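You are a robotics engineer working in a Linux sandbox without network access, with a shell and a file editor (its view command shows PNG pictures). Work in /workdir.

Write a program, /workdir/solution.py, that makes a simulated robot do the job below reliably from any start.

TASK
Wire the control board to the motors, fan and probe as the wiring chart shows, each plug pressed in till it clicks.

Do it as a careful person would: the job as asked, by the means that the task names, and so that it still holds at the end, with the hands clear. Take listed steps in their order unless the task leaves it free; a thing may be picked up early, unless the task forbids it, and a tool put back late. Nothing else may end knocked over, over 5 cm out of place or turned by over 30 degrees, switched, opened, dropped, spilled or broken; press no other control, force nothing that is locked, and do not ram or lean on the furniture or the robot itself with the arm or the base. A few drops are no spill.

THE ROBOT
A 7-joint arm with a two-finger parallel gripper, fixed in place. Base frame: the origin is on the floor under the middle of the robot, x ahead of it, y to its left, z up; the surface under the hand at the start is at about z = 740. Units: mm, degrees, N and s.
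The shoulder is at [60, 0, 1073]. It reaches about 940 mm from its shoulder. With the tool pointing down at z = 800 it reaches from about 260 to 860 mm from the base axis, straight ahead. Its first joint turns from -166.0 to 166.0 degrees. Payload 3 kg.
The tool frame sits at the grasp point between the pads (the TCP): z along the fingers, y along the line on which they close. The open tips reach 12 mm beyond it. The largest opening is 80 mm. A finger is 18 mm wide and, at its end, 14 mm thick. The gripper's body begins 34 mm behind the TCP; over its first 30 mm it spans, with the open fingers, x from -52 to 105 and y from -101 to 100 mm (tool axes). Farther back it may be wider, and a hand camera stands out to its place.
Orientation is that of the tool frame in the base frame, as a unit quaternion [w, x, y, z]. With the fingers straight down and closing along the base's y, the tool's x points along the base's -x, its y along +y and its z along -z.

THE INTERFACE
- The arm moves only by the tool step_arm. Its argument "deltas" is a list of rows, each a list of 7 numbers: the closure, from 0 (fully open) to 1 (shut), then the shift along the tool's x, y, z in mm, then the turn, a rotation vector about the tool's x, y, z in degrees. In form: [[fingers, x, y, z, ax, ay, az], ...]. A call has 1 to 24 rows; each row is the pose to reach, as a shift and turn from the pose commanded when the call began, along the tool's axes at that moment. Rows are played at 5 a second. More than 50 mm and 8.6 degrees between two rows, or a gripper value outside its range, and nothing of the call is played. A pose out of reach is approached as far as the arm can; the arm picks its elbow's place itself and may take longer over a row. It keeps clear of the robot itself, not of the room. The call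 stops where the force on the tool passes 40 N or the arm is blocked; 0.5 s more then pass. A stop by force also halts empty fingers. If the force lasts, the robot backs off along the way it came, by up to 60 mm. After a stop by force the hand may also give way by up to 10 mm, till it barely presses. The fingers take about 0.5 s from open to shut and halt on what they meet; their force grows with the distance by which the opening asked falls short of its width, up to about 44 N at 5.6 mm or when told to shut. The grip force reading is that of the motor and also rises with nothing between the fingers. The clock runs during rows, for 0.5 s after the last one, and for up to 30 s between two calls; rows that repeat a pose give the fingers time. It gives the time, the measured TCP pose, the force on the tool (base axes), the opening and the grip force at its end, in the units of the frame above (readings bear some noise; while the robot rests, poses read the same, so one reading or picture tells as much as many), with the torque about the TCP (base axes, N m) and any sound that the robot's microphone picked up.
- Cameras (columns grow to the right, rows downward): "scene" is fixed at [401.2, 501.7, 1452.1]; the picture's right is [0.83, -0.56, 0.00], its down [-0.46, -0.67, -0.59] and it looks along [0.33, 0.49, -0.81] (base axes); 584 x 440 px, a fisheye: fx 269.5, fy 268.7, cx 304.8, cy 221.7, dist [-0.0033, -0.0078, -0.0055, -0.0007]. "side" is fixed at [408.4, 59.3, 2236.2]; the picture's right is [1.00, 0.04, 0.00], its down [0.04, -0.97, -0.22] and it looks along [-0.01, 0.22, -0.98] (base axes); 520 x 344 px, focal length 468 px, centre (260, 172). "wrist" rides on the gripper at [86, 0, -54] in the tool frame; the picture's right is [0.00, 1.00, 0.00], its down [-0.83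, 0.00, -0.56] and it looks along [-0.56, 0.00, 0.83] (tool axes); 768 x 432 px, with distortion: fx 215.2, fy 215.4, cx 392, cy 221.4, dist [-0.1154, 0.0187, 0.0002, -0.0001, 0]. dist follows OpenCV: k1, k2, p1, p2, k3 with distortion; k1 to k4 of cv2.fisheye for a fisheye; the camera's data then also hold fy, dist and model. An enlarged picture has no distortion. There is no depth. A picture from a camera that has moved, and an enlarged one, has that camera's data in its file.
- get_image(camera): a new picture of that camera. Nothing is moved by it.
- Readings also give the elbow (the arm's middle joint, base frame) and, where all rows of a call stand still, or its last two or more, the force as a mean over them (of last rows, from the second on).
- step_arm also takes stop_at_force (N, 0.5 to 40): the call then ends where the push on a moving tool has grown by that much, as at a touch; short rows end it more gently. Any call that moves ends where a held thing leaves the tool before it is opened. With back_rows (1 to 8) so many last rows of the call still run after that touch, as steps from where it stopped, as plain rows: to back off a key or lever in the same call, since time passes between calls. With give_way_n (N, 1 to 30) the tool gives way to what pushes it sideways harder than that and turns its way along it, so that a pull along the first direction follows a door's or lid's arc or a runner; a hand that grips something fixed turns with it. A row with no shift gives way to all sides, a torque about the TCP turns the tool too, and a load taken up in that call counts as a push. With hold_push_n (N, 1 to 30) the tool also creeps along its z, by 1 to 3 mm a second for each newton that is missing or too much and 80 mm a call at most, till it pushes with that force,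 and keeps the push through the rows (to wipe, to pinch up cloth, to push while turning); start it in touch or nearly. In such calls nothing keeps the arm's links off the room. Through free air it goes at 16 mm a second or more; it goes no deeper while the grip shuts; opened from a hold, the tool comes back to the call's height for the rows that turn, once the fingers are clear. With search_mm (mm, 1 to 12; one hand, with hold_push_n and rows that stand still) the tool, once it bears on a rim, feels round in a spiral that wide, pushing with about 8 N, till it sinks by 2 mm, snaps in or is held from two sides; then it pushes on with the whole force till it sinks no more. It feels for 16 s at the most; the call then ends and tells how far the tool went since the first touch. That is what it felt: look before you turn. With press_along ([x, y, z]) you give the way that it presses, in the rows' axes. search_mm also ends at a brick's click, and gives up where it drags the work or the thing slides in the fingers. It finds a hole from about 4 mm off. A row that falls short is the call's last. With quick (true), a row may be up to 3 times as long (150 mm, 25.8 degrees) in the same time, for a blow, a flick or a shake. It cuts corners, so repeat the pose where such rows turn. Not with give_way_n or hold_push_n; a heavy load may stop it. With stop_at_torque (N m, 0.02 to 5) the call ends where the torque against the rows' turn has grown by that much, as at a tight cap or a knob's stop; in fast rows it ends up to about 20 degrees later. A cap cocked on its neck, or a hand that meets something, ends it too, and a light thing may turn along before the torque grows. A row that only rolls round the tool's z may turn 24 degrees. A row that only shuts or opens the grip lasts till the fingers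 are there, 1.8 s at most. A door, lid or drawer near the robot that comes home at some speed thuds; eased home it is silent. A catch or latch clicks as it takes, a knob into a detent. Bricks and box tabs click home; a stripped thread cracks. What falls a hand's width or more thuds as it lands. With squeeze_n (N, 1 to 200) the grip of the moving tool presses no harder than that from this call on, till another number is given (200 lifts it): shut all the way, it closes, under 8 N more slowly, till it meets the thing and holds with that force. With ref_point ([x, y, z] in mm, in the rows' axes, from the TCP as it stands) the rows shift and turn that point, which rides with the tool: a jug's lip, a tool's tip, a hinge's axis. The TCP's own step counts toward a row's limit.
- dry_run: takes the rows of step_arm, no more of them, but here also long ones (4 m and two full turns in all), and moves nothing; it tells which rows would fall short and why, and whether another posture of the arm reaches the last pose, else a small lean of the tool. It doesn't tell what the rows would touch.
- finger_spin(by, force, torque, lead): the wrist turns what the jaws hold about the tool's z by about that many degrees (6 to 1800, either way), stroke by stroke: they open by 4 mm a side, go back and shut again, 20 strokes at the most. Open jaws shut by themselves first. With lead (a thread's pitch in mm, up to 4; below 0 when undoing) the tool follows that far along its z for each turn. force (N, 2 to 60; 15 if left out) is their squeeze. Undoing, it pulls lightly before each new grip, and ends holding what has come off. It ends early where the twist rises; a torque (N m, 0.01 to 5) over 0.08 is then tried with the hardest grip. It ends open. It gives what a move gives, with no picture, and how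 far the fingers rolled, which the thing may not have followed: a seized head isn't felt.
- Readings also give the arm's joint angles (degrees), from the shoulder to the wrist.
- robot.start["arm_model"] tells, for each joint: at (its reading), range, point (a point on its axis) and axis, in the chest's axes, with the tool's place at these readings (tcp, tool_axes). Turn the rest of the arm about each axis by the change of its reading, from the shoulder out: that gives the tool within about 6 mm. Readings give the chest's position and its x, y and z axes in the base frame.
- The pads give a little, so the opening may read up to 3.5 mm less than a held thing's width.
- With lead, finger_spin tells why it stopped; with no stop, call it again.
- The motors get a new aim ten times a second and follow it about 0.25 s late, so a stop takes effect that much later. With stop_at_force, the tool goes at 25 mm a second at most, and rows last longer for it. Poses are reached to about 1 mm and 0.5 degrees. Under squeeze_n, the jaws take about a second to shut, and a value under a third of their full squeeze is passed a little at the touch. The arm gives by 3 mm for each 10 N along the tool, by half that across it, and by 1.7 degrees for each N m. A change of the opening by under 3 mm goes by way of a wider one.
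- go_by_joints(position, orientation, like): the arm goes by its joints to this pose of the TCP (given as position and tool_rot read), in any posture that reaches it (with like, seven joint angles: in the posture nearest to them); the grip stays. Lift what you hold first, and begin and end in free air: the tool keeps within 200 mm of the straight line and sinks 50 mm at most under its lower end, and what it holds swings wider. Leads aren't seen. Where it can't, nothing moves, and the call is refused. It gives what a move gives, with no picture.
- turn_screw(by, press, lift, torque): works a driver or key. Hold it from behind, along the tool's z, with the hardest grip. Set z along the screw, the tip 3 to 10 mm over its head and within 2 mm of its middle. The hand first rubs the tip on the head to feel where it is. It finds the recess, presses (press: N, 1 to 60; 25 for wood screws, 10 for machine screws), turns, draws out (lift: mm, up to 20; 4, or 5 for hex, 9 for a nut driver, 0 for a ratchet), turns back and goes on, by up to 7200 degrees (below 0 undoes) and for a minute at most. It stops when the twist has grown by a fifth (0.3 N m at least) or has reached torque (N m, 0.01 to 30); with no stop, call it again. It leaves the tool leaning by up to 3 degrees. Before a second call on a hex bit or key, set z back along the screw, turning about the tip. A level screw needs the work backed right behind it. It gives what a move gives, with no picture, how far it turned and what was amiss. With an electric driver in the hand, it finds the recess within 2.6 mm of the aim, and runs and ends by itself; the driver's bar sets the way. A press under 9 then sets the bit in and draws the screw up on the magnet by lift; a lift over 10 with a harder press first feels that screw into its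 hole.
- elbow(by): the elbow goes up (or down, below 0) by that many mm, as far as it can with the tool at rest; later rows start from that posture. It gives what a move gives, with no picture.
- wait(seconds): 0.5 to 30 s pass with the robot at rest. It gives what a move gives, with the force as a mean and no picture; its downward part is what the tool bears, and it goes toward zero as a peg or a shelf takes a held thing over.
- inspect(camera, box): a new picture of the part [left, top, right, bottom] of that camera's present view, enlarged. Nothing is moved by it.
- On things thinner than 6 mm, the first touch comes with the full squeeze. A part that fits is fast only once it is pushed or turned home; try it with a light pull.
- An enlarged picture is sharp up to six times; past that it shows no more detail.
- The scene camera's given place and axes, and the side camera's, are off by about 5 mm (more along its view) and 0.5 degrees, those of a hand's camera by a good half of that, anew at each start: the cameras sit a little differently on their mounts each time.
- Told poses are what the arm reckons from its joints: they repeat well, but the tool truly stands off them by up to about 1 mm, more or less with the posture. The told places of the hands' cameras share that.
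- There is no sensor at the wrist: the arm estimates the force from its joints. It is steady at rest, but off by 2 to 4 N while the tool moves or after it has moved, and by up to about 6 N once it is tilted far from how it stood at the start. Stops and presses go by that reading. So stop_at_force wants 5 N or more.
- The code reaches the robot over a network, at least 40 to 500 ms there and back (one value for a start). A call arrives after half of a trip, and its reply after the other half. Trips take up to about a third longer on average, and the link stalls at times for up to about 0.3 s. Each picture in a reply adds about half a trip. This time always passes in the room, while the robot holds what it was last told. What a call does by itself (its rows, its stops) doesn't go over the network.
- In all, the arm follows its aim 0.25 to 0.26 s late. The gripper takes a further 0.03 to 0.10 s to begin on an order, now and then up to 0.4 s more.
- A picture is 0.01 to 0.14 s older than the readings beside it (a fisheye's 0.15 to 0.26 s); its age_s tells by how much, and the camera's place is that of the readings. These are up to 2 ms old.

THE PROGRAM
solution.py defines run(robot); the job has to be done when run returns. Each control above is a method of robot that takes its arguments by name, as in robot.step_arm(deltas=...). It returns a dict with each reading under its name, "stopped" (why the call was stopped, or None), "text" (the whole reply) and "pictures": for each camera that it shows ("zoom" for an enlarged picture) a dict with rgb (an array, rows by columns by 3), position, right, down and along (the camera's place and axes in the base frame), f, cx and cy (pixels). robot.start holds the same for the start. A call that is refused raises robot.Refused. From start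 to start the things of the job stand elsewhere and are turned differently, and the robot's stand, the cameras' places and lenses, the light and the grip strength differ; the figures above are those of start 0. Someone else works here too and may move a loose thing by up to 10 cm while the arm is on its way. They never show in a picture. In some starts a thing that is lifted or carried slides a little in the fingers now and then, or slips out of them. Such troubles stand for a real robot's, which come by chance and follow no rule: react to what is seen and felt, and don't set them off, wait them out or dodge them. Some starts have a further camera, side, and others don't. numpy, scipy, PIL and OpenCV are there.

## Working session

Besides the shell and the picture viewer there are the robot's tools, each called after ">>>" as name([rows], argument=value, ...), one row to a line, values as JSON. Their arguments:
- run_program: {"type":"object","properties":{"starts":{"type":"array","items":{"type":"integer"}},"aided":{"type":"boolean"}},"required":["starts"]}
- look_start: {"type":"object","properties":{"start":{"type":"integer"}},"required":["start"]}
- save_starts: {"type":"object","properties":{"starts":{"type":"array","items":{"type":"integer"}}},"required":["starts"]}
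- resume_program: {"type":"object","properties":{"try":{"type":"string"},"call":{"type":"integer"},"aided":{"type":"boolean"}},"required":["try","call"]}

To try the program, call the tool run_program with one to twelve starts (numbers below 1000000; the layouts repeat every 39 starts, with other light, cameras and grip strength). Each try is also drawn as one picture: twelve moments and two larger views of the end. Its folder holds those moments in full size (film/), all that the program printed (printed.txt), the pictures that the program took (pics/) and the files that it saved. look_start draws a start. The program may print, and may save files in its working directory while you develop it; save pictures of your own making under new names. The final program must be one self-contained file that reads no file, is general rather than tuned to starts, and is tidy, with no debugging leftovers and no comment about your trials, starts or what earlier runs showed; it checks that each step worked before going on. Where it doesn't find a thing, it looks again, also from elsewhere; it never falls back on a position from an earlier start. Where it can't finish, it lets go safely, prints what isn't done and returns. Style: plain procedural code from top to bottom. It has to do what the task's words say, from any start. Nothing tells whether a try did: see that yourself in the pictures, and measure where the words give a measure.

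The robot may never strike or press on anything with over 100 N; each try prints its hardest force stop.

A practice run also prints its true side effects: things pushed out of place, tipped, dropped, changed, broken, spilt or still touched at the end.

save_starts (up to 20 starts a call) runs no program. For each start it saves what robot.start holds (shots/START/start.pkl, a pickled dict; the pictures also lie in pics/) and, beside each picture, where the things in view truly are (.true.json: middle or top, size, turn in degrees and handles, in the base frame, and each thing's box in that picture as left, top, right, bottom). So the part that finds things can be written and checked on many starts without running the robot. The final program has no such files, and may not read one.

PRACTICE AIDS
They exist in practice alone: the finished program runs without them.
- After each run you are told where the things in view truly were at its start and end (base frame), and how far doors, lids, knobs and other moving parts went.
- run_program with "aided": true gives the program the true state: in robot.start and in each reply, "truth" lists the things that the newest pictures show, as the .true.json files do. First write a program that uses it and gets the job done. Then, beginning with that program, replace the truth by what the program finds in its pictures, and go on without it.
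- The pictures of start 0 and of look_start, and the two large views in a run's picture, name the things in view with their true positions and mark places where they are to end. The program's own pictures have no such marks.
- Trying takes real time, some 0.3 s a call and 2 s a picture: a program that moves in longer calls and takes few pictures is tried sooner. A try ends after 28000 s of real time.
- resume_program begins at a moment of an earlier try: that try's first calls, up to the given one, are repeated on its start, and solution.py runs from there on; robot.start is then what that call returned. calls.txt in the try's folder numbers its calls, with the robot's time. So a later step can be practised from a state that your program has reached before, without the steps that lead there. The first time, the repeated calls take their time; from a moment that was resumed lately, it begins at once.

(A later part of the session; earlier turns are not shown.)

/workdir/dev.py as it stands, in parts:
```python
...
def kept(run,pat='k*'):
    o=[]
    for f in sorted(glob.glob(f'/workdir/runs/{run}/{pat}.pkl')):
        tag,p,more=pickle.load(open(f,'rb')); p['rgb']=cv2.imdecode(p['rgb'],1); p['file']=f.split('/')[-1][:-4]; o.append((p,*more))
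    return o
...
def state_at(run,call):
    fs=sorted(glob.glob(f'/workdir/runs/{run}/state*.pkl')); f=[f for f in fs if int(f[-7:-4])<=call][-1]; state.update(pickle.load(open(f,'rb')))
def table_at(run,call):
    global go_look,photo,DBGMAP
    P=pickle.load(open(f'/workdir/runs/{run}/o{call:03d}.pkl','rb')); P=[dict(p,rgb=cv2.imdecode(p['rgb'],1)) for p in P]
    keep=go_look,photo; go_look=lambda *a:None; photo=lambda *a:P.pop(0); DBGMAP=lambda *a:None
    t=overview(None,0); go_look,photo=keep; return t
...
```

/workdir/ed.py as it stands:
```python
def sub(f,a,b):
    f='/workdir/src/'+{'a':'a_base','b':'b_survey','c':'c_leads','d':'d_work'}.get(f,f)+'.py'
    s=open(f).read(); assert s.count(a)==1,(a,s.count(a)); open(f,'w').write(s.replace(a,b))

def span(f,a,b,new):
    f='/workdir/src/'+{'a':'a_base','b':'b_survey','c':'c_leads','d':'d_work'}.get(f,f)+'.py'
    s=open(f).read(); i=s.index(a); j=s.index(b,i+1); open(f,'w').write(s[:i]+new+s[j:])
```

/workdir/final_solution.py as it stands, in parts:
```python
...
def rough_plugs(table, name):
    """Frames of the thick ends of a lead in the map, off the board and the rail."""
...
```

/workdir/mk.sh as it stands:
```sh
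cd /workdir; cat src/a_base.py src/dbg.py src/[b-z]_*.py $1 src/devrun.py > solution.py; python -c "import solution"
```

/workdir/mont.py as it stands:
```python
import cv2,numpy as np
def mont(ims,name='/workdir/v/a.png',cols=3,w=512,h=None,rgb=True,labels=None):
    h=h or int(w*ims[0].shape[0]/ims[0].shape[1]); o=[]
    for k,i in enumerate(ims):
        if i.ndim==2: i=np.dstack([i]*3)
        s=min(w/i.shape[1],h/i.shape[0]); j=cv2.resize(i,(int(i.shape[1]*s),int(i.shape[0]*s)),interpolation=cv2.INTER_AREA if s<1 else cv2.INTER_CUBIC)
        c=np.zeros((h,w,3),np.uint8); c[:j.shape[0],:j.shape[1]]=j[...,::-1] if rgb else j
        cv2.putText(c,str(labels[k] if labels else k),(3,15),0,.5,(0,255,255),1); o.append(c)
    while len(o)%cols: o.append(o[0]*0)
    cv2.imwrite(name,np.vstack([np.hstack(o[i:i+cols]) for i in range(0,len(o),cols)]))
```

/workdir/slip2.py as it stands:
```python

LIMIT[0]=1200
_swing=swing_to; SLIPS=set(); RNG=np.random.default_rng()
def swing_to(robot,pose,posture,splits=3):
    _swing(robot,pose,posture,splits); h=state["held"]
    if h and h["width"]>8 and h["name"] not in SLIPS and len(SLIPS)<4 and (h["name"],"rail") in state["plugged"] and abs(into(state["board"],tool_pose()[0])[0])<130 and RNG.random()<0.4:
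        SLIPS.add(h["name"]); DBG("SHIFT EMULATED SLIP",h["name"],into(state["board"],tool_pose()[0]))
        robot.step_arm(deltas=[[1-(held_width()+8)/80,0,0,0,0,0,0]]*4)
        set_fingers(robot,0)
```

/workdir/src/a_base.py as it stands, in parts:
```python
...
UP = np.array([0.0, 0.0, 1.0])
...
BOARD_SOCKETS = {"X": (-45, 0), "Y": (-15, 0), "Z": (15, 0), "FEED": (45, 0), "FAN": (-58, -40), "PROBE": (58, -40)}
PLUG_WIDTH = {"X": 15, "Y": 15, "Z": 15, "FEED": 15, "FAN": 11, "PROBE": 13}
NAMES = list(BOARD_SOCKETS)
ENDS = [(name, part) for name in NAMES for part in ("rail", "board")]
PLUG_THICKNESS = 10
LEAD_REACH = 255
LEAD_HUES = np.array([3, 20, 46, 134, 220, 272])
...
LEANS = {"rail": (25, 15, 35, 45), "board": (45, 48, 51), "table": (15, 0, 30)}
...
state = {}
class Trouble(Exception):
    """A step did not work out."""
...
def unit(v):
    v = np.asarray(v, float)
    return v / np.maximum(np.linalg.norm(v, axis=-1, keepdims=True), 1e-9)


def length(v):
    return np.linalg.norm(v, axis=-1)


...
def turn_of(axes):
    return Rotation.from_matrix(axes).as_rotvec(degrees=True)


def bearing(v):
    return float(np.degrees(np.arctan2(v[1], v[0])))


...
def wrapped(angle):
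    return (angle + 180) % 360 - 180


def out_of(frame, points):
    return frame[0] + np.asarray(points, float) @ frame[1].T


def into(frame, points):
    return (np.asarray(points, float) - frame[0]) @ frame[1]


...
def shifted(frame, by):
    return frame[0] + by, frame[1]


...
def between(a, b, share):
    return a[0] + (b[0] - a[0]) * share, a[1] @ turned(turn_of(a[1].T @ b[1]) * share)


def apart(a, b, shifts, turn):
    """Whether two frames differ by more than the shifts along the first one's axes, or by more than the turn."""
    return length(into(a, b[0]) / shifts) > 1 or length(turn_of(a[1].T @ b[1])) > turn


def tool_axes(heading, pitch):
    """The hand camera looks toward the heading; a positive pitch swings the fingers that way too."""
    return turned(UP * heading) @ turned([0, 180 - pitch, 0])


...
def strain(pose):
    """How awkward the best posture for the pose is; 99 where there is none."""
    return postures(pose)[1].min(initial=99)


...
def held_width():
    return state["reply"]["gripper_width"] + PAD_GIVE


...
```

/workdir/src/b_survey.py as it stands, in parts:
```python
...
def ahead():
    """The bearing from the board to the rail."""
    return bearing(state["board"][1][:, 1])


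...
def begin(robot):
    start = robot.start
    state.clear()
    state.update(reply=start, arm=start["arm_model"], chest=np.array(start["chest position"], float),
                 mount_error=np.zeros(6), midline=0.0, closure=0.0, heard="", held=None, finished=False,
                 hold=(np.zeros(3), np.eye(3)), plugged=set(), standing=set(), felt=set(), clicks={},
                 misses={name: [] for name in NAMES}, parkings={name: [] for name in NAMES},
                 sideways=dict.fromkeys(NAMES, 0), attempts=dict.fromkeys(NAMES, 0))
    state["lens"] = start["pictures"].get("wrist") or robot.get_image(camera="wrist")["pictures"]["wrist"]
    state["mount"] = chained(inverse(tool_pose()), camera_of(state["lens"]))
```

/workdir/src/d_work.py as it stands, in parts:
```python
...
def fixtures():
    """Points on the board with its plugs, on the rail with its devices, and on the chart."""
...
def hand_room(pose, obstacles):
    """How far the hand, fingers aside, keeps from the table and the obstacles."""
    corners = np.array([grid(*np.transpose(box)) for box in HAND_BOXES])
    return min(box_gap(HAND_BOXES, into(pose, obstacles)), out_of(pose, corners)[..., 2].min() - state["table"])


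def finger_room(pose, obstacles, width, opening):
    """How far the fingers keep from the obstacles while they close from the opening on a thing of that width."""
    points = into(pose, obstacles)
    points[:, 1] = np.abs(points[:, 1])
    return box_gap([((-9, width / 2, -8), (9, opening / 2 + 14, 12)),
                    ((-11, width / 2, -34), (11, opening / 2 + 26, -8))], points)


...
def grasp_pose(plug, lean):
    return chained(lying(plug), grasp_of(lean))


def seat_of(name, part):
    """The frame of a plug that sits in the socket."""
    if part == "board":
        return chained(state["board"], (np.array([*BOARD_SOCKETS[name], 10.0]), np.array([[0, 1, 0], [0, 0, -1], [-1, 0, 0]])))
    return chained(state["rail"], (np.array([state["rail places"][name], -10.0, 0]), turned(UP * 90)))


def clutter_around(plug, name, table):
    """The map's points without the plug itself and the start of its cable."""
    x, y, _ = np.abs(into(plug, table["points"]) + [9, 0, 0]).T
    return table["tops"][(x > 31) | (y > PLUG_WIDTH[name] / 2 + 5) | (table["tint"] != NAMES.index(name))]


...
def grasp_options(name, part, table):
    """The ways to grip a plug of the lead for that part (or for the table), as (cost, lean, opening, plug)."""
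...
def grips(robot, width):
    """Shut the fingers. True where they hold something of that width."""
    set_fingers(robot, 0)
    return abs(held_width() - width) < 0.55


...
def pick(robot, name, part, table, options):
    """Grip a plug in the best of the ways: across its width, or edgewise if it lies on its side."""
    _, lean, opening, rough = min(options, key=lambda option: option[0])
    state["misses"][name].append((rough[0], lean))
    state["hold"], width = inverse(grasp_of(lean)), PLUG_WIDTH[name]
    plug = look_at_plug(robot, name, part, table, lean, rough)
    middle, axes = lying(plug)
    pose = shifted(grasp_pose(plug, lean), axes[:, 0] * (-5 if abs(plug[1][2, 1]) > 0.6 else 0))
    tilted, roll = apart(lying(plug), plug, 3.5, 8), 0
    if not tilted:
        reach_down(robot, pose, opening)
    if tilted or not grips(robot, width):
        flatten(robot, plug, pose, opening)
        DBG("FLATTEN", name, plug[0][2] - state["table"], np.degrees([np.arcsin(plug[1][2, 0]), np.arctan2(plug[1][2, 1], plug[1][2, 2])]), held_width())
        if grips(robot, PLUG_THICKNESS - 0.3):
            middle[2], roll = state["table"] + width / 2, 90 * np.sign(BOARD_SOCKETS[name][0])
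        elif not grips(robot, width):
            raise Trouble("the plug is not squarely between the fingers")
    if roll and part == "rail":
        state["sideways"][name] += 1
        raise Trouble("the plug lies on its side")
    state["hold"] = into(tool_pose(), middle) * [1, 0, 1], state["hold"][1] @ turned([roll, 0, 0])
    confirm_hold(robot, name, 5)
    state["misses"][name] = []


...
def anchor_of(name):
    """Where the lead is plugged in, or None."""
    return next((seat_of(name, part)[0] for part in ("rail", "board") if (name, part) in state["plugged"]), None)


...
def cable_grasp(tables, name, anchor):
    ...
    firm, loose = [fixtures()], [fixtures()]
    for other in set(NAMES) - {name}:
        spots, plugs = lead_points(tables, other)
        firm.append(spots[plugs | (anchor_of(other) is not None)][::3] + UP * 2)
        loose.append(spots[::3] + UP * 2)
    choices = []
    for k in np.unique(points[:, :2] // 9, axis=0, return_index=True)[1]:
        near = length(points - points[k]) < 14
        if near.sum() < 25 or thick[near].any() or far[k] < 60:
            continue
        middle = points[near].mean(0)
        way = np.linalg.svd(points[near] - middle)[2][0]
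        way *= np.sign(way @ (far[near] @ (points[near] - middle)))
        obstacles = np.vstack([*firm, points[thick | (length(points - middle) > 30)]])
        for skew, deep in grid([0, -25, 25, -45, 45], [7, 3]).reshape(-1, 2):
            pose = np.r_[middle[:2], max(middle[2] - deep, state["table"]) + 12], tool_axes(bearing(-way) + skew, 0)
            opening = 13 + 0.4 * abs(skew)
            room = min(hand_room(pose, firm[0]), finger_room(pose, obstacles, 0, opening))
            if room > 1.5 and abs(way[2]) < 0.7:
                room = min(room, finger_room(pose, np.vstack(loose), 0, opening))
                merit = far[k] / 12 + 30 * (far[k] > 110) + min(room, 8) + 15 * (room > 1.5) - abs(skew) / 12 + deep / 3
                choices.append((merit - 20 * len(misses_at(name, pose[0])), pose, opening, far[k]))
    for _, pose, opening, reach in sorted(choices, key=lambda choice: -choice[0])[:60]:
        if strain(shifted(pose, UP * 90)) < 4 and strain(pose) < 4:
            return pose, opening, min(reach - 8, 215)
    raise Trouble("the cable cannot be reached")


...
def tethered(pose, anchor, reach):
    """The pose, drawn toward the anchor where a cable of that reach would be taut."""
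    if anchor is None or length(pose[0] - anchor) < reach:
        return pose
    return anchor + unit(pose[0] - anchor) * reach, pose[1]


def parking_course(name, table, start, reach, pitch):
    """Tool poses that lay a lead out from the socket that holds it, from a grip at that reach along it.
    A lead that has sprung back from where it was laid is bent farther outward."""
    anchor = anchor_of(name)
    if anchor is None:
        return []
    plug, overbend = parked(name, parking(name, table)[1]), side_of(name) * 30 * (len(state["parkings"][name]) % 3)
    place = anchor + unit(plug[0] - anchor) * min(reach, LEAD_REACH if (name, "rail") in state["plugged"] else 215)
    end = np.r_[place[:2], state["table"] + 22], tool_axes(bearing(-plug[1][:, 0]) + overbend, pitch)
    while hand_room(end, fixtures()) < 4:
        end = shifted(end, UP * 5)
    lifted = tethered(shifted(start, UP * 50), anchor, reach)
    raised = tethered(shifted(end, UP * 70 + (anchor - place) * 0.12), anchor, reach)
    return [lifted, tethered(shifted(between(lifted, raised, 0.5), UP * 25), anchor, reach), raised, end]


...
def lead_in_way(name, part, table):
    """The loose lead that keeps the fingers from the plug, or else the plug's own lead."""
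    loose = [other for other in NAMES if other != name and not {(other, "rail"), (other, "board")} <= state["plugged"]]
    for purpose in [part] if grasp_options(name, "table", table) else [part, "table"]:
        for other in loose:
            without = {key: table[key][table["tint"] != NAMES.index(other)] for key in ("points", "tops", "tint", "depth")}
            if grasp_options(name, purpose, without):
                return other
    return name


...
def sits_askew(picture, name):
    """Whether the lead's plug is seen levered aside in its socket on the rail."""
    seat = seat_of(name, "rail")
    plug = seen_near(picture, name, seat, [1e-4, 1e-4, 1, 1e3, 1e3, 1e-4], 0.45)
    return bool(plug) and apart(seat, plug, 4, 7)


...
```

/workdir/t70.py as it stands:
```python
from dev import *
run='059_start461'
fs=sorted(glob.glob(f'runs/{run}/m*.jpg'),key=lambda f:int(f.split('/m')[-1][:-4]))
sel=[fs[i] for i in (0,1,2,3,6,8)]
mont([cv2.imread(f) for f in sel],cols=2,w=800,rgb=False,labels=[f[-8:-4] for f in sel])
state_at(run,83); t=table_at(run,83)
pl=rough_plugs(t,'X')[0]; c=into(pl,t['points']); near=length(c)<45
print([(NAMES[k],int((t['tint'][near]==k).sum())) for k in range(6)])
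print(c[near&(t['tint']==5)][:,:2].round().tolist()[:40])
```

```bash
cd /workdir && cat > e72.py <<'EOF'
from ed import *
sub('d','''    """The map's points without the plug itself and the start of its cable."""
''','''    """The map's points without the plug itself, the start of its cable, and their fringes of another hue."""
''')
sub('d','''    return table["tops"][(x > 31) | (y > PLUG_WIDTH[name] / 2 + 5) | (table["tint"] != NAMES.index(name))]
''','''    foreign = (table["tint"] != NAMES.index(name)) & (table["depth"] > 1.3)
    return table["tops"][(x > 31) | (y > PLUG_WIDTH[name] / 2 + 5) | foreign]
''')
sub('d','''        if grips(robot, PLUG_THICKNESS - 0.3):
            middle[2], roll = state["table"] + width / 2, 90 * np.sign(BOARD_SOCKETS[name][0])
        elif not grips(robot, width):
            raise Trouble("the plug is not squarely between the fingers")
''','''        if not grips(robot, width):
            if abs(held_width() - PLUG_THICKNESS) > 0.85:
                raise Trouble("the plug is not squarely between the fingers")
            middle[2], roll = state["table"] + width / 2, 90 * np.sign(BOARD_SOCKETS[name][0])
''')
sub('d','''    """Where the lead is plugged in, or None."""
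    return next((seat_of(name, part)[0] for part''','''    """The place just behind the lead's seated plug, from which the cable can bend; None for a loose lead."""
    return next((out_of(seat_of(name, part), [-25, 0, 0]) for part''')
sub('a','LEAD_REACH = 255','LEAD_REACH = 235')
sub('d','far[k] < 60','far[k] < 40')
sub('d','far[k] > 110','far[k] > 85')
sub('d','min(reach - 8, 215)','min(reach - 8, LEAD_REACH - 40)')
sub('d','''    place = anchor + unit(plug[0] - anchor) * min(reach, LEAD_REACH if (name, "rail") in state["plugged"] else 215)
    end = np.r_[place[:2], state["table"] + 22], tool_axes(bearing(-plug[1][:, 0]) + overbend, pitch)
    while hand_room(end, fixtures()) < 4:
        end = shifted(end, UP * 5)
    lifted = tethered(shifted(start, UP * 50), anchor, reach)
    raised = tethered(shifted(end, UP * 70 + (anchor - place) * 0.12), anchor, reach)
    return [lifted, tethered(shifted(between(lifted, raised, 0.5), UP * 25), anchor, reach), raised, end]
''','''    place = anchor + unit(plug[0] - anchor) * min(reach, LEAD_REACH - 20 * ((name, "board") in state["plugged"]))
    end = np.r_[place[:2], state["table"] + 22], tool_axes(bearing(-plug[1][:, 0]) + overbend, pitch)
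    while hand_room(end, fixtures()) < 4:
        end = shifted(end, UP * 5)
    lifted, raised, end = [tethered(pose, anchor, reach)
                           for pose in (shifted(start, UP * 50), shifted(end, UP * 70 + (anchor - place) * 0.12), end)]
    return [lifted, tethered(shifted(between(lifted, raised, 0.5), UP * 25), anchor, reach), raised, end]
''')
sub('d','''    """The loose lead that keeps the fingers from the plug, or else the plug's own lead."""
    loose = [other for other in NAMES if other != name and not {(other, "rail"), (other, "board")} <= state["plugged"]]
''','''    """The loose lead that keeps the fingers from the plug, unless it was moved in vain; or else the plug's own lead."""
    loose = {other for other, _ in set(ENDS) - state["plugged"] if other != name and state["cleared"].count((name, other)) < 2}
''')
sub('d','''        for other in loose:
            without''','''        for other in sorted(loose):
            without''')
sub('d','''            if grasp_options(name, purpose, without):
''','''            if grasp_options(name, purpose, without):
                state["cleared"].append((name, other))
''')
sub('b','clicks={},','clicks={}, cleared=[],')
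EOF
python e72.py; cat >> t70.py <<'EOF'
print(len(grasp_options('X','board',t)))
EOF
python t70.py | tail -1; grep -n "anchor_of" src/d_work.py | cut -c1-160
cat > t71.py <<'EOF'
# all natural "no options" cases: why?
from dev import *
import re
from multiprocessing import Pool
def job(f):
    run=f.split('/')[1]; o=[]
    for l in open(f):
        m=re.match(r'\[(\d+) .*PICK (\w+) (\w+) .* 0$',l.strip())
        if m:
            c=int(m[1])
            try: state_at(run,c); t=table_at(run,c); state['misses']={n:[] for n in NAMES}; o.append((run,c,m[2],m[3],len(rough_plugs(t,m[2])),len(grasp_options(m[2],m[3],t))))
            except Exception as e: pass
    return o
R=sum(Pool(2).map(job,sorted(glob.glob('runs/04[01]*/dbg.txt')+glob.glob('runs/05[89]*/dbg.txt'))),[])
print(len(R)); print([r for r in R if r[-1] and '059_start461' not in r[0]])
EOF
python t71.py
```

```text
2
469:def anchor_of(name):
491:        firm.append(spots[plugs | (anchor_of(other) is not None)][::3] + UP * 2)
539:    anchor = anchor_of(name)
571:    pose, opening, reach = cable_grasp(tables, name, anchor_of(name))
690:    standing = (name, part) in state["standing"] and len(rough_plugs(table, name)) < 1 + (anchor_of(name) is None)
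61
[('040_start211', 367, 'PROBE', 'board', 1, 2), ('040_start211', 401, 'PROBE', 'board', 1, 2), ('040_start211', 435, 'PROBE', 'board', 1, 2), ('040_start211', 469, 'PROBE', 'board', 1, 2), ('040_start211', 503, 'PROBE', 'board', 1, 2), ('040_start211', 537, 'PROBE', 'board', 1, 2), ('041_start169', 150, 'X', 'rail', 2, 8), ('041_start169', 181, 'X', 'rail', 2, 8), ('041_start169', 216, 'X', 'rail', 2, 8), ('041_start284', 180, 'X', 'board', 1, 2), ('041_start284', 211, 'X', 'board', 1, 2), ('041_start284', 246, 'X', 'board', 1, 2), ('041_start296', 183, 'X', 'board', 1, 2), ('058_start461', 21, 'X', 'rail', 2, 8), ('058_start463', 52, 'X', 'board', 1, 2), ('058_start463', 83, 'X', 'board', 1, 2), ('059_start397', 148, 'X', 'rail', 2, 4), ('059_start397', 209, 'X', 'board', 1, 2), ('059_start397', 240, 'X', 'board', 1, 2), ('059_start397', 275, 'X', 'board', 1, 2), ('059_start397', 310, 'X', 'board', 1, 2)]
```

```bash
cd /workdir && cat > t72.py <<'EOF'
from dev import *
import re
from multiprocessing import Pool
def job(f):
    run=f.split('/')[1]; o=[]
    for l in open(f):
        if 'pulled' in l or 'EMULATED' in l: break
        m=re.match(r'\[(\d+) .*PICK (\w+) (\w+) .* 0$',l.strip())
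        if m:
            c=int(m[1]); name,part=m[2],m[3]
            try:
                state_at(run,c); t=table_at(run,c); state['misses']={n:[] for n in NAMES}
            except Exception as e: continue
            if grasp_options(name,part,t): continue
            why=[]
            for plug in rough_plugs(t,name):
                cl=clutter_around(plug,name,t); w=PLUG_WIDTH[name]; pose=grasp_pose(plug,LEANS[part][0])
                why.append([*into(state['board'],plug[0])[:2],wrapped(bearing(plug[1][:,0])-ahead()),hand_room(pose,fixtures()),hand_room(pose,cl),finger_room(pose,np.vstack([cl,fixtures()]),w,w),strain(pose)])
            o.append((run[:3]+run[9:],c,name,part,np.round(why).astype(int).tolist()))
    return o
R=sum(Pool(2).map(job,sorted(glob.glob('runs/04[01]*/dbg.txt')+glob.glob('runs/05[89]*/dbg.txt'))),[])
for r in R: print(*r)
EOF
python t72.py
```

```text
040278 243 Z board [[296, 59, -63, 0, 8, 22, 0]]
041242 178 X board [[-167, -76, 97, 0, 8, 18, 0]]
041269 150 FEED rail [[442, 108, -79, 35, 31, 20, 99], [178, 55, 101, 0, 31, 27, 0]]
041270 342 FAN rail [[309, 120, -84, 0, 31, 26, 0], [33, 103, 93, 0, 26, 0, 0]]
041270 410 FAN rail [[310, 122, -84, 0, 31, 26, 0], [32, 104, 94, 0, 26, 0, 0]]
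041270 544 FAN rail [[-203, 52, 114, 0, 31, 26, 0]]
058458 298 Y board [[-264, -50, 156, 12, 12, 22, 99]]
058461 82 X board [[-232, 62, 71, 0, 8, 2, 0]]
058461 119 X board [[-40, 100, -39, 0, 4, 0, 0], [-115, 59, 74, 0, 12, 0, 0]]
058461 153 X board [[-40, 106, -32, 0, 2, 0, 0], [-111, 56, 80, 0, 12, 0, 0]]
058461 290 FEED rail [[120, 65, 63, 0, 28, 24, 0], [361, -57, -114, 35, 31, 0, 0]]
058464 149 FEED rail [[445, 109, -78, 35, 31, 19, 99], [180, 55, 101, 0, 31, 27, 0]]
059461 545 FEED rail [[119, 63, 64, 0, 28, 23, 0], [360, -59, -114, 35, 31, 0, 0]]
```

```bash
cd /workdir && echo "LIMIT[0]=1200" > lim.py && sh mk.sh lim.py
```

```text
(no output)
```

>>> run_program(starts=[461,397,470,471,472,473,474,475])

```text
start 461: the program ran to its end; ended at 895 s after 443 calls; force stops 0; side effects: none; picture: runs/060_start461/film.png
truly, at the start (base frame, mm): yellow lead middle [668.0, 196.0, 745.0]; yellow plug middle [542.0, 252.0, 745.0], turned 60.0 degrees; yellow plug middle [799.0, 152.0, 745.0], turned -105.0 degrees; green lead middle [300.0, 525.0, 742.0]; green plug middle [247.0, 653.0, 745.0], turned 23.0 degrees; green plug middle [357.0, 399.0, 745.0], turned -157.0 degrees; blue lead middle [237.0, 499.0, 742.0]; blue plug middle [170.0, 620.0, 745.0], turned 30.0 degrees; blue plug middle [309.0, 381.0, 745.0], turned -150.0 degrees; purple lead middle [676.0, 238.0, 743.0]; purple plug middle [631.0, 369.0, 745.0], turned 21.0 degrees; purple plug middle [718.0, 105.0, 745.0], turned -163.0 degrees; red lead middle [711.0, 153.0, 742.0]; red plug middle [648.0, 276.0, 745.0], turned 24.0 degrees; red plug middle [772.0, 29.0, 745.0], turned -153.0 degrees; orange lead middle [290.0, 656.0, 742.0]
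truly, at the end (base frame, mm): yellow lead middle [501.0, 448.0, 794.0]; yellow plug middle [558.0, 510.0, 776.0], turned -45.0 degrees; yellow plug middle [471.0, 435.0, 775.0], turned 135.0 degrees; green lead middle [474.0, 463.0, 791.0]; green plug middle [507.0, 561.0, 776.0], turned -45.0 degrees; green plug middle [491.0, 414.0, 775.0], turned 135.0 degrees; blue lead middle [566.0, 364.0, 778.0]; blue plug middle [513.0, 392.0, 775.0], turned 135.0 degrees; blue plug middle [660.0, 408.0, 776.0], turned -45.0 degrees; purple lead middle [543.0, 397.0, 786.0]; purple plug middle [535.0, 372.0, 775.0], turned 137.0 degrees; purple plug middle [609.0, 459.0, 776.0], turned -45.0 degrees; red lead middle [439.0, 498.0, 781.0]; red plug middle [433.0, 416.0, 775.0], turned 135.0 degrees; red plug middle [456.0, 612.0, 776.0], turned -45.0 degrees; orange lead middle [595.0, 345.0, 778.0]
All twelve plugs clicked home.

start 397: the program ran to its end; ended at 695 s after 404 calls; force stops 0; side effects: none; picture: runs/060_start397/film.png
truly, at the start (base frame, mm): yellow lead middle [590.0, 137.0, 742.0]; yellow plug middle [528.0, 261.0, 745.0], turned 27.0 degrees; yellow plug middle [651.0, 13.0, 747.0], turned -155.0 degrees; green lead middle [153.0, 394.0, 742.0]; green plug middle [54.0, 492.0, 745.0], turned 46.0 degrees; green plug middle [254.0, 300.0, 745.0], turned -134.0 degrees; blue lead middle [219.0, 502.0, 742.0]; blue plug middle [128.0, 607.0, 745.0], turned 42.0 degrees; blue plug middle [310.0, 398.0, 745.0], turned -140.0 degrees; purple lead middle [636.0, 6.0, 742.0]; purple plug middle [509.0, 59.0, 745.0], turned 68.0 degrees; purple plug middle [765.0, -46.0, 745.0], turned -112.0 degrees; red lead middle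 [732.0, 151.0, 742.0]; red plug middle [602.0, 198.0, 745.0], turned 70.0 degrees; red plug middle [862.0, 102.0, 745.0], turned -110.0 degrees; orange lead middle [257.0, 353.0, 742.0]
truly, at the end (base frame, mm): yellow lead middle [438.0, 301.0, 793.0]; yellow plug middle [400.0, 294.0, 775.0], turned 135.0 degrees; yellow plug middle [488.0, 369.0, 776.0], turned -45.0 degrees; green lead middle [392.0, 327.0, 778.0]; green plug middle [436.0, 420.0, 776.0], turned -45.0 degrees; green plug middle [420.0, 272.0, 775.0], turned 135.0 degrees; blue lead middle [493.0, 253.0, 783.0]; blue plug middle [589.0, 267.0, 776.0], turned -45.0 degrees; blue plug middle [442.0, 251.0, 775.0], turned 135.0 degrees; purple lead middle [473.0, 259.0, 786.0]; purple plug middle [538.0, 318.0, 776.0], turned -45.0 degrees; purple plug middle [464.0, 230.0, 775.0], turned 134.0 degrees; red lead middle [372.0, 354.0, 781.0]; red plug middle [363.0, 275.0, 775.0], turned 135.0 degrees; red plug middle [386.0, 471.0, 776.0], turned -45.0 degrees; orange lead middle [523.0, 201.0, 780.0]
All twelve plugs clicked home.

start 470: the program ran to its end; ended at 726 s after 404 calls; force stops 0; side effects: none; picture: runs/060_start470/film.png
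truly, at the start (base frame, mm): yellow lead middle [602.0, 165.0, 742.0]; yellow plug middle [542.0, 290.0, 745.0], turned 26.0 degrees; yellow plug middle [662.0, 40.0, 745.0], turned -154.0 degrees; green lead middle [75.0, 559.0, 742.0]; green plug middle [-5.0, 672.0, 745.0], turned 36.0 degrees; green plug middle [159.0, 449.0, 745.0], turned -144.0 degrees; blue lead middle [297.0, 566.0, 742.0]; blue plug middle [173.0, 628.0, 745.0], turned 65.0 degrees; blue plug middle [424.0, 509.0, 745.0], turned -115.0 degrees; purple lead middle [480.0, 175.0, 742.0]; purple plug middle [365.0, 253.0, 745.0], turned 56.0 degrees; purple plug middle [595.0, 98.0, 745.0], turned -124.0 degrees; red lead middle [660.0, 312.0, 742.0]; red plug middle [563.0, 410.0, 745.0], turned 44.0 degrees; red plug middle [755.0, 211.0, 745.0], turned -136.0 degrees; orange lead middle [275.0, 705.0, 742.0]
truly, at the end (base frame, mm): yellow lead middle [392.0, 486.0, 796.0]; yellow plug middle [452.0, 546.0, 776.0], turned -45.0 degrees; yellow plug middle [365.0, 471.0, 775.0], turned 135.0 degrees; green lead middle [367.0, 498.0, 789.0]; green plug middle [385.0, 448.0, 776.0], turned 135.0 degrees; green plug middle [401.0, 597.0, 776.0], turned -45.0 degrees; blue lead middle [454.0, 410.0, 785.0]; blue plug middle [554.0, 443.0, 776.0], turned -45.0 degrees; blue plug middle [406.0, 427.0, 775.0], turned 135.0 degrees; purple lead middle [443.0, 430.0, 797.0]; purple plug middle [428.0, 407.0, 775.0], turned 135.0 degrees; purple plug middle [503.0, 495.0, 776.0], turned -45.0 degrees; red lead middle [337.0, 531.0, 780.0]; red plug middle [327.0, 452.0, 775.0], turned 135.0 degrees; red plug middle [350.0, 647.0, 776.0], turned -45.0 degrees; orange lead middle [488.0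, 380.0, 781.0]
All twelve plugs clicked home.

start 471: the program ran to its end; ended at 619 s after 407 calls; force stops 0; side effects: none; picture: runs/060_start471/film.png
truly, at the start (base frame, mm): yellow lead middle [450.0, 163.0, 742.0]; yellow plug middle [337.0, 243.0, 745.0], turned 55.0 degrees; yellow plug middle [563.0, 84.0, 745.0], turned -125.0 degrees; green lead middle [114.0, 487.0, 742.0]; green plug middle [15.0, 584.0, 745.0], turned 47.0 degrees; green plug middle [216.0, 394.0, 745.0], turned -133.0 degrees; blue lead middle [209.0, 545.0, 742.0]; blue plug middle [107.0, 640.0, 745.0], turned 48.0 degrees; blue plug middle [313.0, 455.0, 745.0], turned -132.0 degrees; purple lead middle [573.0, 148.0, 742.0]; purple plug middle [479.0, 250.0, 745.0], turned 43.0 degrees; purple plug middle [668.0, 47.0, 745.0], turned -137.0 degrees; red lead middle [642.0, 270.0, 742.0]; red plug middle [536.0, 359.0, 745.0], turned 49.0 degrees; red plug middle [745.0, 177.0, 745.0], turned -131.0 degrees; orange lead middle [247.0, 576.0, 742.0]
truly, at the end (base frame, mm): yellow lead middle [393.0, 411.0, 791.0]; yellow plug middle [365.0, 400.0, 775.0], turned 135.0 degrees; yellow plug middle [452.0, 475.0, 776.0], turned -45.0 degrees; green lead middle [367.0, 427.0, 788.0]; green plug middle [385.0, 377.0, 776.0], turned 135.0 degrees; green plug middle [401.0, 526.0, 776.0], turned -45.0 degrees; blue lead middle [455.0, 340.0, 788.0]; blue plug middle [554.0, 373.0, 776.0], turned -45.0 degrees; blue plug middle [406.0, 357.0, 776.0], turned 135.0 degrees; purple lead middle [431.0, 376.0, 787.0]; purple plug middle [503.0, 424.0, 776.0], turned -45.0 degrees; purple plug middle [428.0, 337.0, 775.0], turned 135.0 degrees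; red lead middle [333.0, 462.0, 784.0]; red plug middle [327.0, 381.0, 775.0], turned 134.0 degrees; red plug middle [350.0, 577.0, 776.0], turned -45.0 degrees; orange lead middle [488.0, 309.0, 780.0]
All twelve plugs clicked home.

start 472: the program ran to its end; ended at 809 s after 462 calls; force stops 0; side effects: none; picture: runs/060_start472/film.png
truly, at the start (base frame, mm): yellow lead middle [534.0, 168.0, 742.0]; yellow plug middle [472.0, 292.0, 745.0], turned 27.0 degrees; yellow plug middle [596.0, 44.0, 745.0], turned -153.0 degrees; green lead middle [122.0, 495.0, 742.0]; green plug middle [34.0, 602.0, 745.0], turned 40.0 degrees; green plug middle [213.0, 391.0, 745.0], turned -140.0 degrees; blue lead middle [163.0, 645.0, 744.0]; blue plug middle [34.0, 695.0, 745.0], turned 67.0 degrees; blue plug middle [291.0, 595.0, 745.0], turned -117.0 degrees; purple lead middle [420.0, 200.0, 743.0]; purple plug middle [298.0, 264.0, 745.0], turned 63.0 degrees; purple plug middle [546.0, 141.0, 749.0], turned -114.0 degrees; red lead middle [561.0, 327.0, 742.0]; red plug middle [464.0, 426.0, 745.0], turned 43.0 degrees; red plug middle [655.0, 225.0, 745.0], turned -137.0 degrees; orange lead middle [155.0, 585.0, 742.0]
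truly, at the end (base frame, mm): yellow lead middle [374.0, 440.0, 786.0]; yellow plug middle [329.0, 436.0, 775.0], turned 135.0 degrees; yellow plug middle [417.0, 510.0, 776.0], turned -45.0 degrees; green lead middle [359.0, 466.0, 782.0]; green plug middle [350.0, 413.0, 775.0], turned 135.0 degrees; green plug middle [366.0, 561.0, 776.0], turned -45.0 degrees; blue lead middle [422.0, 384.0, 786.0]; blue plug middle [519.0, 408.0, 776.0], turned -45.0 degrees; blue plug middle [371.0, 392.0, 776.0], turned 135.0 degrees; purple lead middle [412.0, 384.0, 778.0]; purple plug middle [394.0, 372.0, 775.0], turned 134.0 degrees; purple plug middle [467.0, 459.0, 776.0], turned -45.0 degrees; red lead middle [303.0, 497.0, 779.0]; red plug middle [292.0, 417.0, 775.0], turned 135.0 degrees; red plug middle [315.0, 612.0, 776.0], turned -45.0 degrees; orange lead middle [457.0, 346.0, 783.0]
All twelve plugs clicked home.

start 473: the program ran to its end; ended at 679 s after 452 calls; force stops 0; side effects: none; picture: runs/060_start473/film.png
truly, at the start (base frame, mm): yellow lead middle [349.0, -297.0, 742.0]; yellow plug middle [335.0, -160.0, 745.0], turned 6.0 degrees; yellow plug middle [363.0, -435.0, 745.0], turned -174.0 degrees; green lead middle [373.0, 237.0, 743.0]; green plug middle [412.0, 370.0, 745.0], turned -12.0 degrees; green plug middle [340.0, 103.0, 745.0], turned 169.0 degrees; blue lead middle [392.0, 238.0, 742.0]; blue plug middle [352.0, 371.0, 745.0], turned 13.0 degrees; blue plug middle [431.0, 106.0, 745.0], turned -170.0 degrees; purple lead middle [467.0, -329.0, 743.0]; purple plug middle [505.0, -196.0, 745.0], turned -15.0 degrees; purple plug middle [431.0, -463.0, 745.0], turned 167.0 degrees; red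 lead middle [450.0, -354.0, 742.0]; red plug middle [410.0, -222.0, 745.0], turned 10.0 degrees; red plug middle [491.0, -486.0, 745.0], turned -167.0 degrees; orange lead middle [545.0, 148.0, 742.0]
truly, at the end (base frame, mm): yellow lead middle [524.0, -42.0, 793.0]; yellow plug middle [491.0, -25.0, 775.0], turned 90.0 degrees; yellow plug middle [605.0, -34.0, 776.0], turned -90.0 degrees; green lead middle [512.0, -8.0, 791.0]; green plug middle [605.0, 38.0, 776.0], turned -90.0 degrees; green plug middle [489.0, -55.0, 775.0], turned 90.0 degrees; blue lead middle [512.0, -136.0, 787.0]; blue plug middle [605.0, -178.0, 776.0], turned -90.0 degrees; blue plug middle [489.0, -85.0, 775.0], turned 90.0 degrees; purple lead middle [518.0, -98.0, 792.0]; purple plug middle [491.0, -115.0, 775.0], turned 90.0 degrees; purple plug middle [606.0, -106.0, 776.0], turned -90.0 degrees; red lead middle [516.0, 39.0, 783.0]; red plug middle [605.0, 110.0, 776.0], turned -90.0 degrees; red plug middle [451.0, -12.0, 775.0], turned 90.0 degrees; orange lead middle [514.0, -177.0, 780.0]
All twelve plugs clicked home.

start 474: the program ran to its end; ended at 808 s after 460 calls; force stops 0; side effects: none; picture: runs/060_start474/film.png
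truly, at the start (base frame, mm): yellow lead middle [545.0, 132.0, 742.0]; yellow plug middle [478.0, 253.0, 745.0], turned 29.0 degrees; yellow plug middle [612.0, 11.0, 745.0], turned -151.0 degrees; green lead middle [53.0, 573.0, 742.0]; green plug middle [-5.0, 699.0, 745.0], turned 26.0 degrees; green plug middle [115.0, 449.0, 745.0], turned -154.0 degrees; blue lead middle [120.0, 566.0, 742.0]; blue plug middle [18.0, 659.0, 748.0], turned 51.0 degrees; blue plug middle [226.0, 477.0, 745.0], turned -130.0 degrees; purple lead middle [565.0, 307.0, 742.0]; purple plug middle [458.0, 394.0, 745.0], turned 48.0 degrees; purple plug middle [673.0, 220.0, 745.0], turned -130.0 degrees; red lead middle [611.0, 250.0, 743.0]; red plug middle [539.0, 368.0, 745.0], turned 26.0 degrees; red plug middle [692.0, 137.0, 745.0], turned -141.0 degrees; orange lead middle [254.0, 681.0, 742.0]
truly, at the end (base frame, mm): yellow lead middle [368.0, 447.0, 791.0]; yellow plug middle [329.0, 436.0, 775.0], turned 135.0 degrees; yellow plug middle [417.0, 510.0, 776.0], turned -45.0 degrees; green lead middle [333.0, 462.0, 788.0]; green plug middle [350.0, 413.0, 775.0], turned 135.0 degrees; green plug middle [366.0, 561.0, 776.0], turned -45.0 degrees; blue lead middle [423.0, 369.0, 778.0]; blue plug middle [372.0, 393.0, 775.0], turned 132.0 degrees; blue plug middle [519.0, 408.0, 775.0], turned -45.0 degrees; purple lead middle [410.0, 399.0, 795.0]; purple plug middle [393.0, 372.0, 775.0], turned 136.0 degrees; purple plug middle [468.0, 459.0, 776.0], turned -45.0 degrees; red lead middle [303.0, 498.0, 782.0]; red plug middle [315.0, 612.0, 776.0], turned -44.0 degrees; red plug middle [292.0, 416.0, 774.0], turned 135.0 degrees; orange lead middle [453.0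, 346.0, 780.0]
All twelve plugs clicked home.

start 475: the program ran to its end; ended at 776 s after 404 calls; force stops 0; side effects: none; picture: runs/060_start475/film.png
truly, at the start (base frame, mm): yellow lead middle [590.0, 137.0, 742.0]; yellow plug middle [528.0, 261.0, 745.0], turned 27.0 degrees; yellow plug middle [651.0, 13.0, 747.0], turned -155.0 degrees; green lead middle [153.0, 394.0, 742.0]; green plug middle [54.0, 492.0, 745.0], turned 46.0 degrees; green plug middle [254.0, 300.0, 745.0], turned -134.0 degrees; blue lead middle [219.0, 502.0, 742.0]; blue plug middle [128.0, 607.0, 745.0], turned 42.0 degrees; blue plug middle [310.0, 398.0, 745.0], turned -140.0 degrees; purple lead middle [636.0, 6.0, 742.0]; purple plug middle [509.0, 59.0, 745.0], turned 68.0 degrees; purple plug middle [765.0, -46.0, 745.0], turned -112.0 degrees; red lead middle [732.0, 151.0, 742.0]; red plug middle [602.0, 198.0, 745.0], turned 70.0 degrees; red plug middle [862.0, 102.0, 745.0], turned -110.0 degrees; orange lead middle [257.0, 353.0, 742.0]
truly, at the end (base frame, mm): yellow lead middle [440.0, 301.0, 791.0]; yellow plug middle [400.0, 294.0, 775.0], turned 136.0 degrees; yellow plug middle [488.0, 369.0, 776.0], turned -45.0 degrees; green lead middle [392.0, 327.0, 778.0]; green plug middle [437.0, 420.0, 776.0], turned -45.0 degrees; green plug middle [420.0, 272.0, 775.0], turned 135.0 degrees; blue lead middle [490.0, 234.0, 785.0]; blue plug middle [589.0, 267.0, 776.0], turned -45.0 degrees; blue plug middle [442.0, 251.0, 775.0], turned 135.0 degrees; purple lead middle [473.0, 258.0, 787.0]; purple plug middle [539.0, 318.0, 776.0], turned -45.0 degrees; purple plug middle [464.0, 230.0, 775.0], turned 135.0 degrees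; red lead middle [371.0, 355.0, 781.0]; red plug middle [362.0, 275.0, 775.0], turned 135.0 degrees; red plug middle [386.0, 471.0, 776.0], turned -45.0 degrees; orange lead middle [524.0, 202.0, 780.0]
All twelve plugs clicked home.
```

```bash
cd /workdir && cp -r src src_060; cp runs/056_start469/solution.py solution.py; cat > ev3.sh <<'EOF'
for r in $(ls runs | grep ^$1); do echo; echo == $r; grep -E "PICK.* 0$|FLATTEN|AGAIN|EASE|SHIFT|SLID|LAYDOWN|TROUBLE|pop|thud|PRESS.*[0-9] $|CHECK loose \{" runs/$r/dbg.txt | sed 's/ F \[.*EXTRA//; s/array//g; s/np.int64//g; /EASE\|AGAIN/!s/\.[0-9]*//g; s/[(),]//g; s/  */ /g; s/^\[\([0-9]*\) [0-9.]*\]/\1/' | cut -c1-90 | head -${2:-40} | tr '\n' ';'; done
EOF
sh ev3.sh 060
```

```text
== 060_start397
261 EASE 0 [ 0.2 -0.6 0.1];
== 060_start461
153 PICK FEED rail [[119 64] 63 [359 -57] -114] 0;161 LAYDOWN FAN;297 EASE 0 [0.2 0.1 0.3];383 FLATTEN FAN 7 [ -8 -81] 11;
== 060_start470
261 EASE 0 [0.1 0. 0.5];
== 060_start471
264 EASE 0 [-0.5 0. 0.4];
== 060_start472
31 FLATTEN FEED 8 [0 0] 15;138 PRESS Z board [-6 0 -0] 3 ;186 PICK X board [[-226 40] 66] 0;195 SHIFT X [-192 25 11] 45 23;200 LAYDOWN X;200 SHIFT to [64] 22;299 FLATTEN Y 4 [-10 -3] 15;315 EASE 0 [-0.7 -0.3 0.5];
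== 060_start473
55 PICK X board [[-213 -45 ] 98] 0;63 LAYDOWN Z;256 FLATTEN Z 6 [-12 -3] 15;303 EASE 0 [0. 0.4 0.2];
== 060_start474
31 FLATTEN FEED 8 [ 0 -0] 15;64 FLATTEN FEED 8 [-0 0] 15;106 SLID [ 1 -0 1];194 FLATTEN X 1 [ 0 -0] 15;260 FLATTEN Y 0 [ 0 -0] 15;276 EASE 0 [-0.1 -0.3 5.7];278 EASE 0.8 [-0.1 0.6 4.9];280 EASE -0.8 [-0.2 0.1 0.4];334 FLATTEN FAN 0 [ 0 -0] 11;433 CHECK loose {'FAN' 'rail'} absent set;438 AGAIN FAN rail [ 0.9 1.3 -0.6] 12 ;447 AGAIN FAN board [ 0.7 -1.4 -1.5] 12 ;460 CHECK loose {'FAN' 'rail'} absent set;
== 060_start475
261 EASE 0 [-0.2 -0.3 0.7];
```

```bash
cd /workdir && grep -E "adjust|frames|board 0|rail 0|LINE|near FAN" runs/060_start474/dbg.txt | cut -c1-150 | head -20; grep -E "adjust|frames" runs/060_start472/dbg.txt | cut -c1-150; grep " fit " runs/060_start474/dbg.txt | cut -c1-100; cat > t73.py <<'EOF'
from dev import *
run=sys.argv[1]; state_at(run,999)
K=kept(run,'k*check')[:4]; L=kept(run,'k*look')
mont([k[0]['rgb'] for k in K]+[l[0]['rgb'] for l in L[10:12]],cols=3,w=560)
EOF
python t73.py 060_start474
```

```text
[2 2.0] board 0.33 [362.1 404.  768. ] [363.5 399.7 768. ] -8.0
[11 20.5] adjust [144, 144, 144, 144, 120] 0.17 [ 2.8  1.5 -5.7  0.6 -0.4 -1. ]
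[15 27.7] rail 0.1
[15 27.7] adjust [144, 144, 144, 144, 120, 85, 78] 0.16 [ 3.3  1.9 -5.6  0.7 -0.7  0.2]
[15 27.7] frames [361.1 404.1 768.4] 45.08 [  1.1 120.2   7.9] -0.15
[136 240.8] LINE 0.66
[272 470.5] LINE 1.0
[303 520.3] near FAN 0.13 [-1.6 -1.7  0. ] [ 0.   1.3 -0.1]
[312 536.6] near FAN 0.11 [-1.8 -1.8 -0.5] [ 0.  -0.6  0.3]
[336 577.9] near FAN 0.13 [-1.3 -1.6 -0.8] [-0.   1.6 -0.2]
[347 595.1] near FAN 0.11 [-1.6 -1.6 -1.4] [ 0.   4.4 -0.6]
[431 739.1] near FAN 0.35 [-0.8  0.1 -0. ] [0.  0.  0.8]
[433 743.3] near FAN 0.29 [-0.1 -4.   0. ] [ 0.  -0.  -1.3]
[458 803.3] near FAN 0.35 [-0.4 -0.3 -0. ] [0.  0.  1.1]
[460 807.0] near FAN 0.25 [-0.7 -4.2 -0. ] [-0.  -0.   0.5]
[11 20.9] adjust [144, 120, 144, 144, 141] 0.19 [ 1.8 -1.8  3.6 -1.2 -0.3  0.9]
[15 28.3] adjust [144, 120, 144, 144, 141, 96, 96] 0.19 [ 1.  -1.5  3.6 -1.1  0.1 -0.1]
[15 28.3] frames [361.6 403.4 768.5] 45.03 [  0.3 120.5   7.6] 0.01
[26 45.2] fit 0.25 0.21 [670.4 221.7 748.8] [1.8 2. ]
[59 108.2] fit 0.31 0.26 [425.3 206.  748.5] [5.1 2.6]
[93 167.1] fit 0.22 0.17 [223.2 478.9 747.3] [2.7 3.2]
[123 220.4] fit 0.15 0.14 [461.6 152.8 746.7] [-2.8  2.6]
[158 279.0] fit 0.17 0.16 [609.7  13.1 747.5] [-0.9  1.2]
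[189 332.8] fit 0.39 0.33 [174.5 500.5 741.4] [0.5 5.7]
[225 391.9] fit 0.16 0.16 [112.3 452.4 743.4] [1.  3.3]
[255 443.6] fit 0.39 0.34 [128.  538.7 740.7] [0.4 5.3]
[299 515.0] fit 0.2 0.2 [436.4 235.8 747.9] [-0.4  1.9]
[329 567.0] fit 0.38 0.32 [ 67.6 612.9 741.4] [0.5 3.7]
[365 628.4] fit 0.31 0.28 [194.8 801.4 742. ] [-2.3  4.8]
[400 689.1] fit 0.09 0.09 [562.5 116.2 746.8] [0.6 0.5]
```

View /workdir/v/a.png

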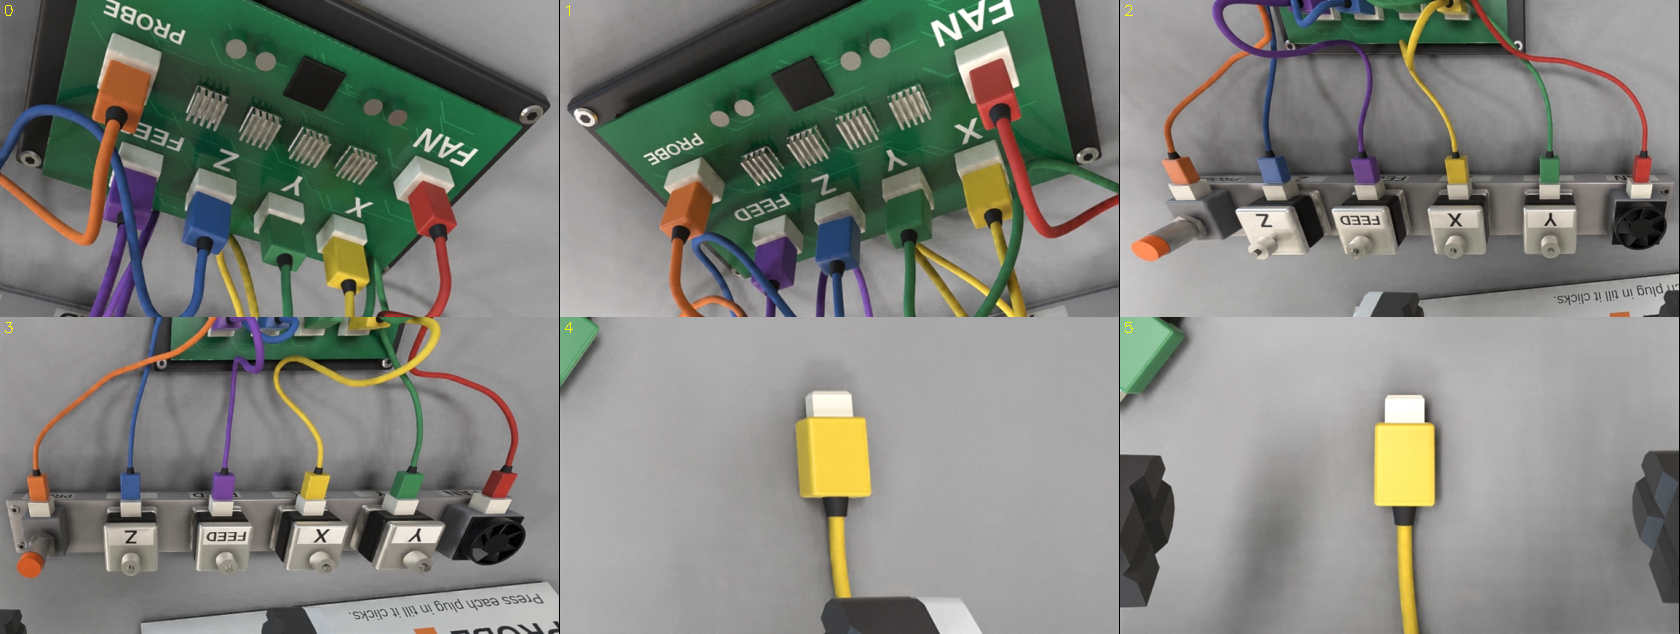

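```bash
cd /workdir && python - <<'EOF'
from ed import *
sub('d','return bool(plug) and apart(seat, plug, 4, 7)','return bool(plug) and length(turn_of(seat[1].T @ plug[1])) > 7')
EOF
sh mk.sh slip2.py
```

```text
(no output)
```

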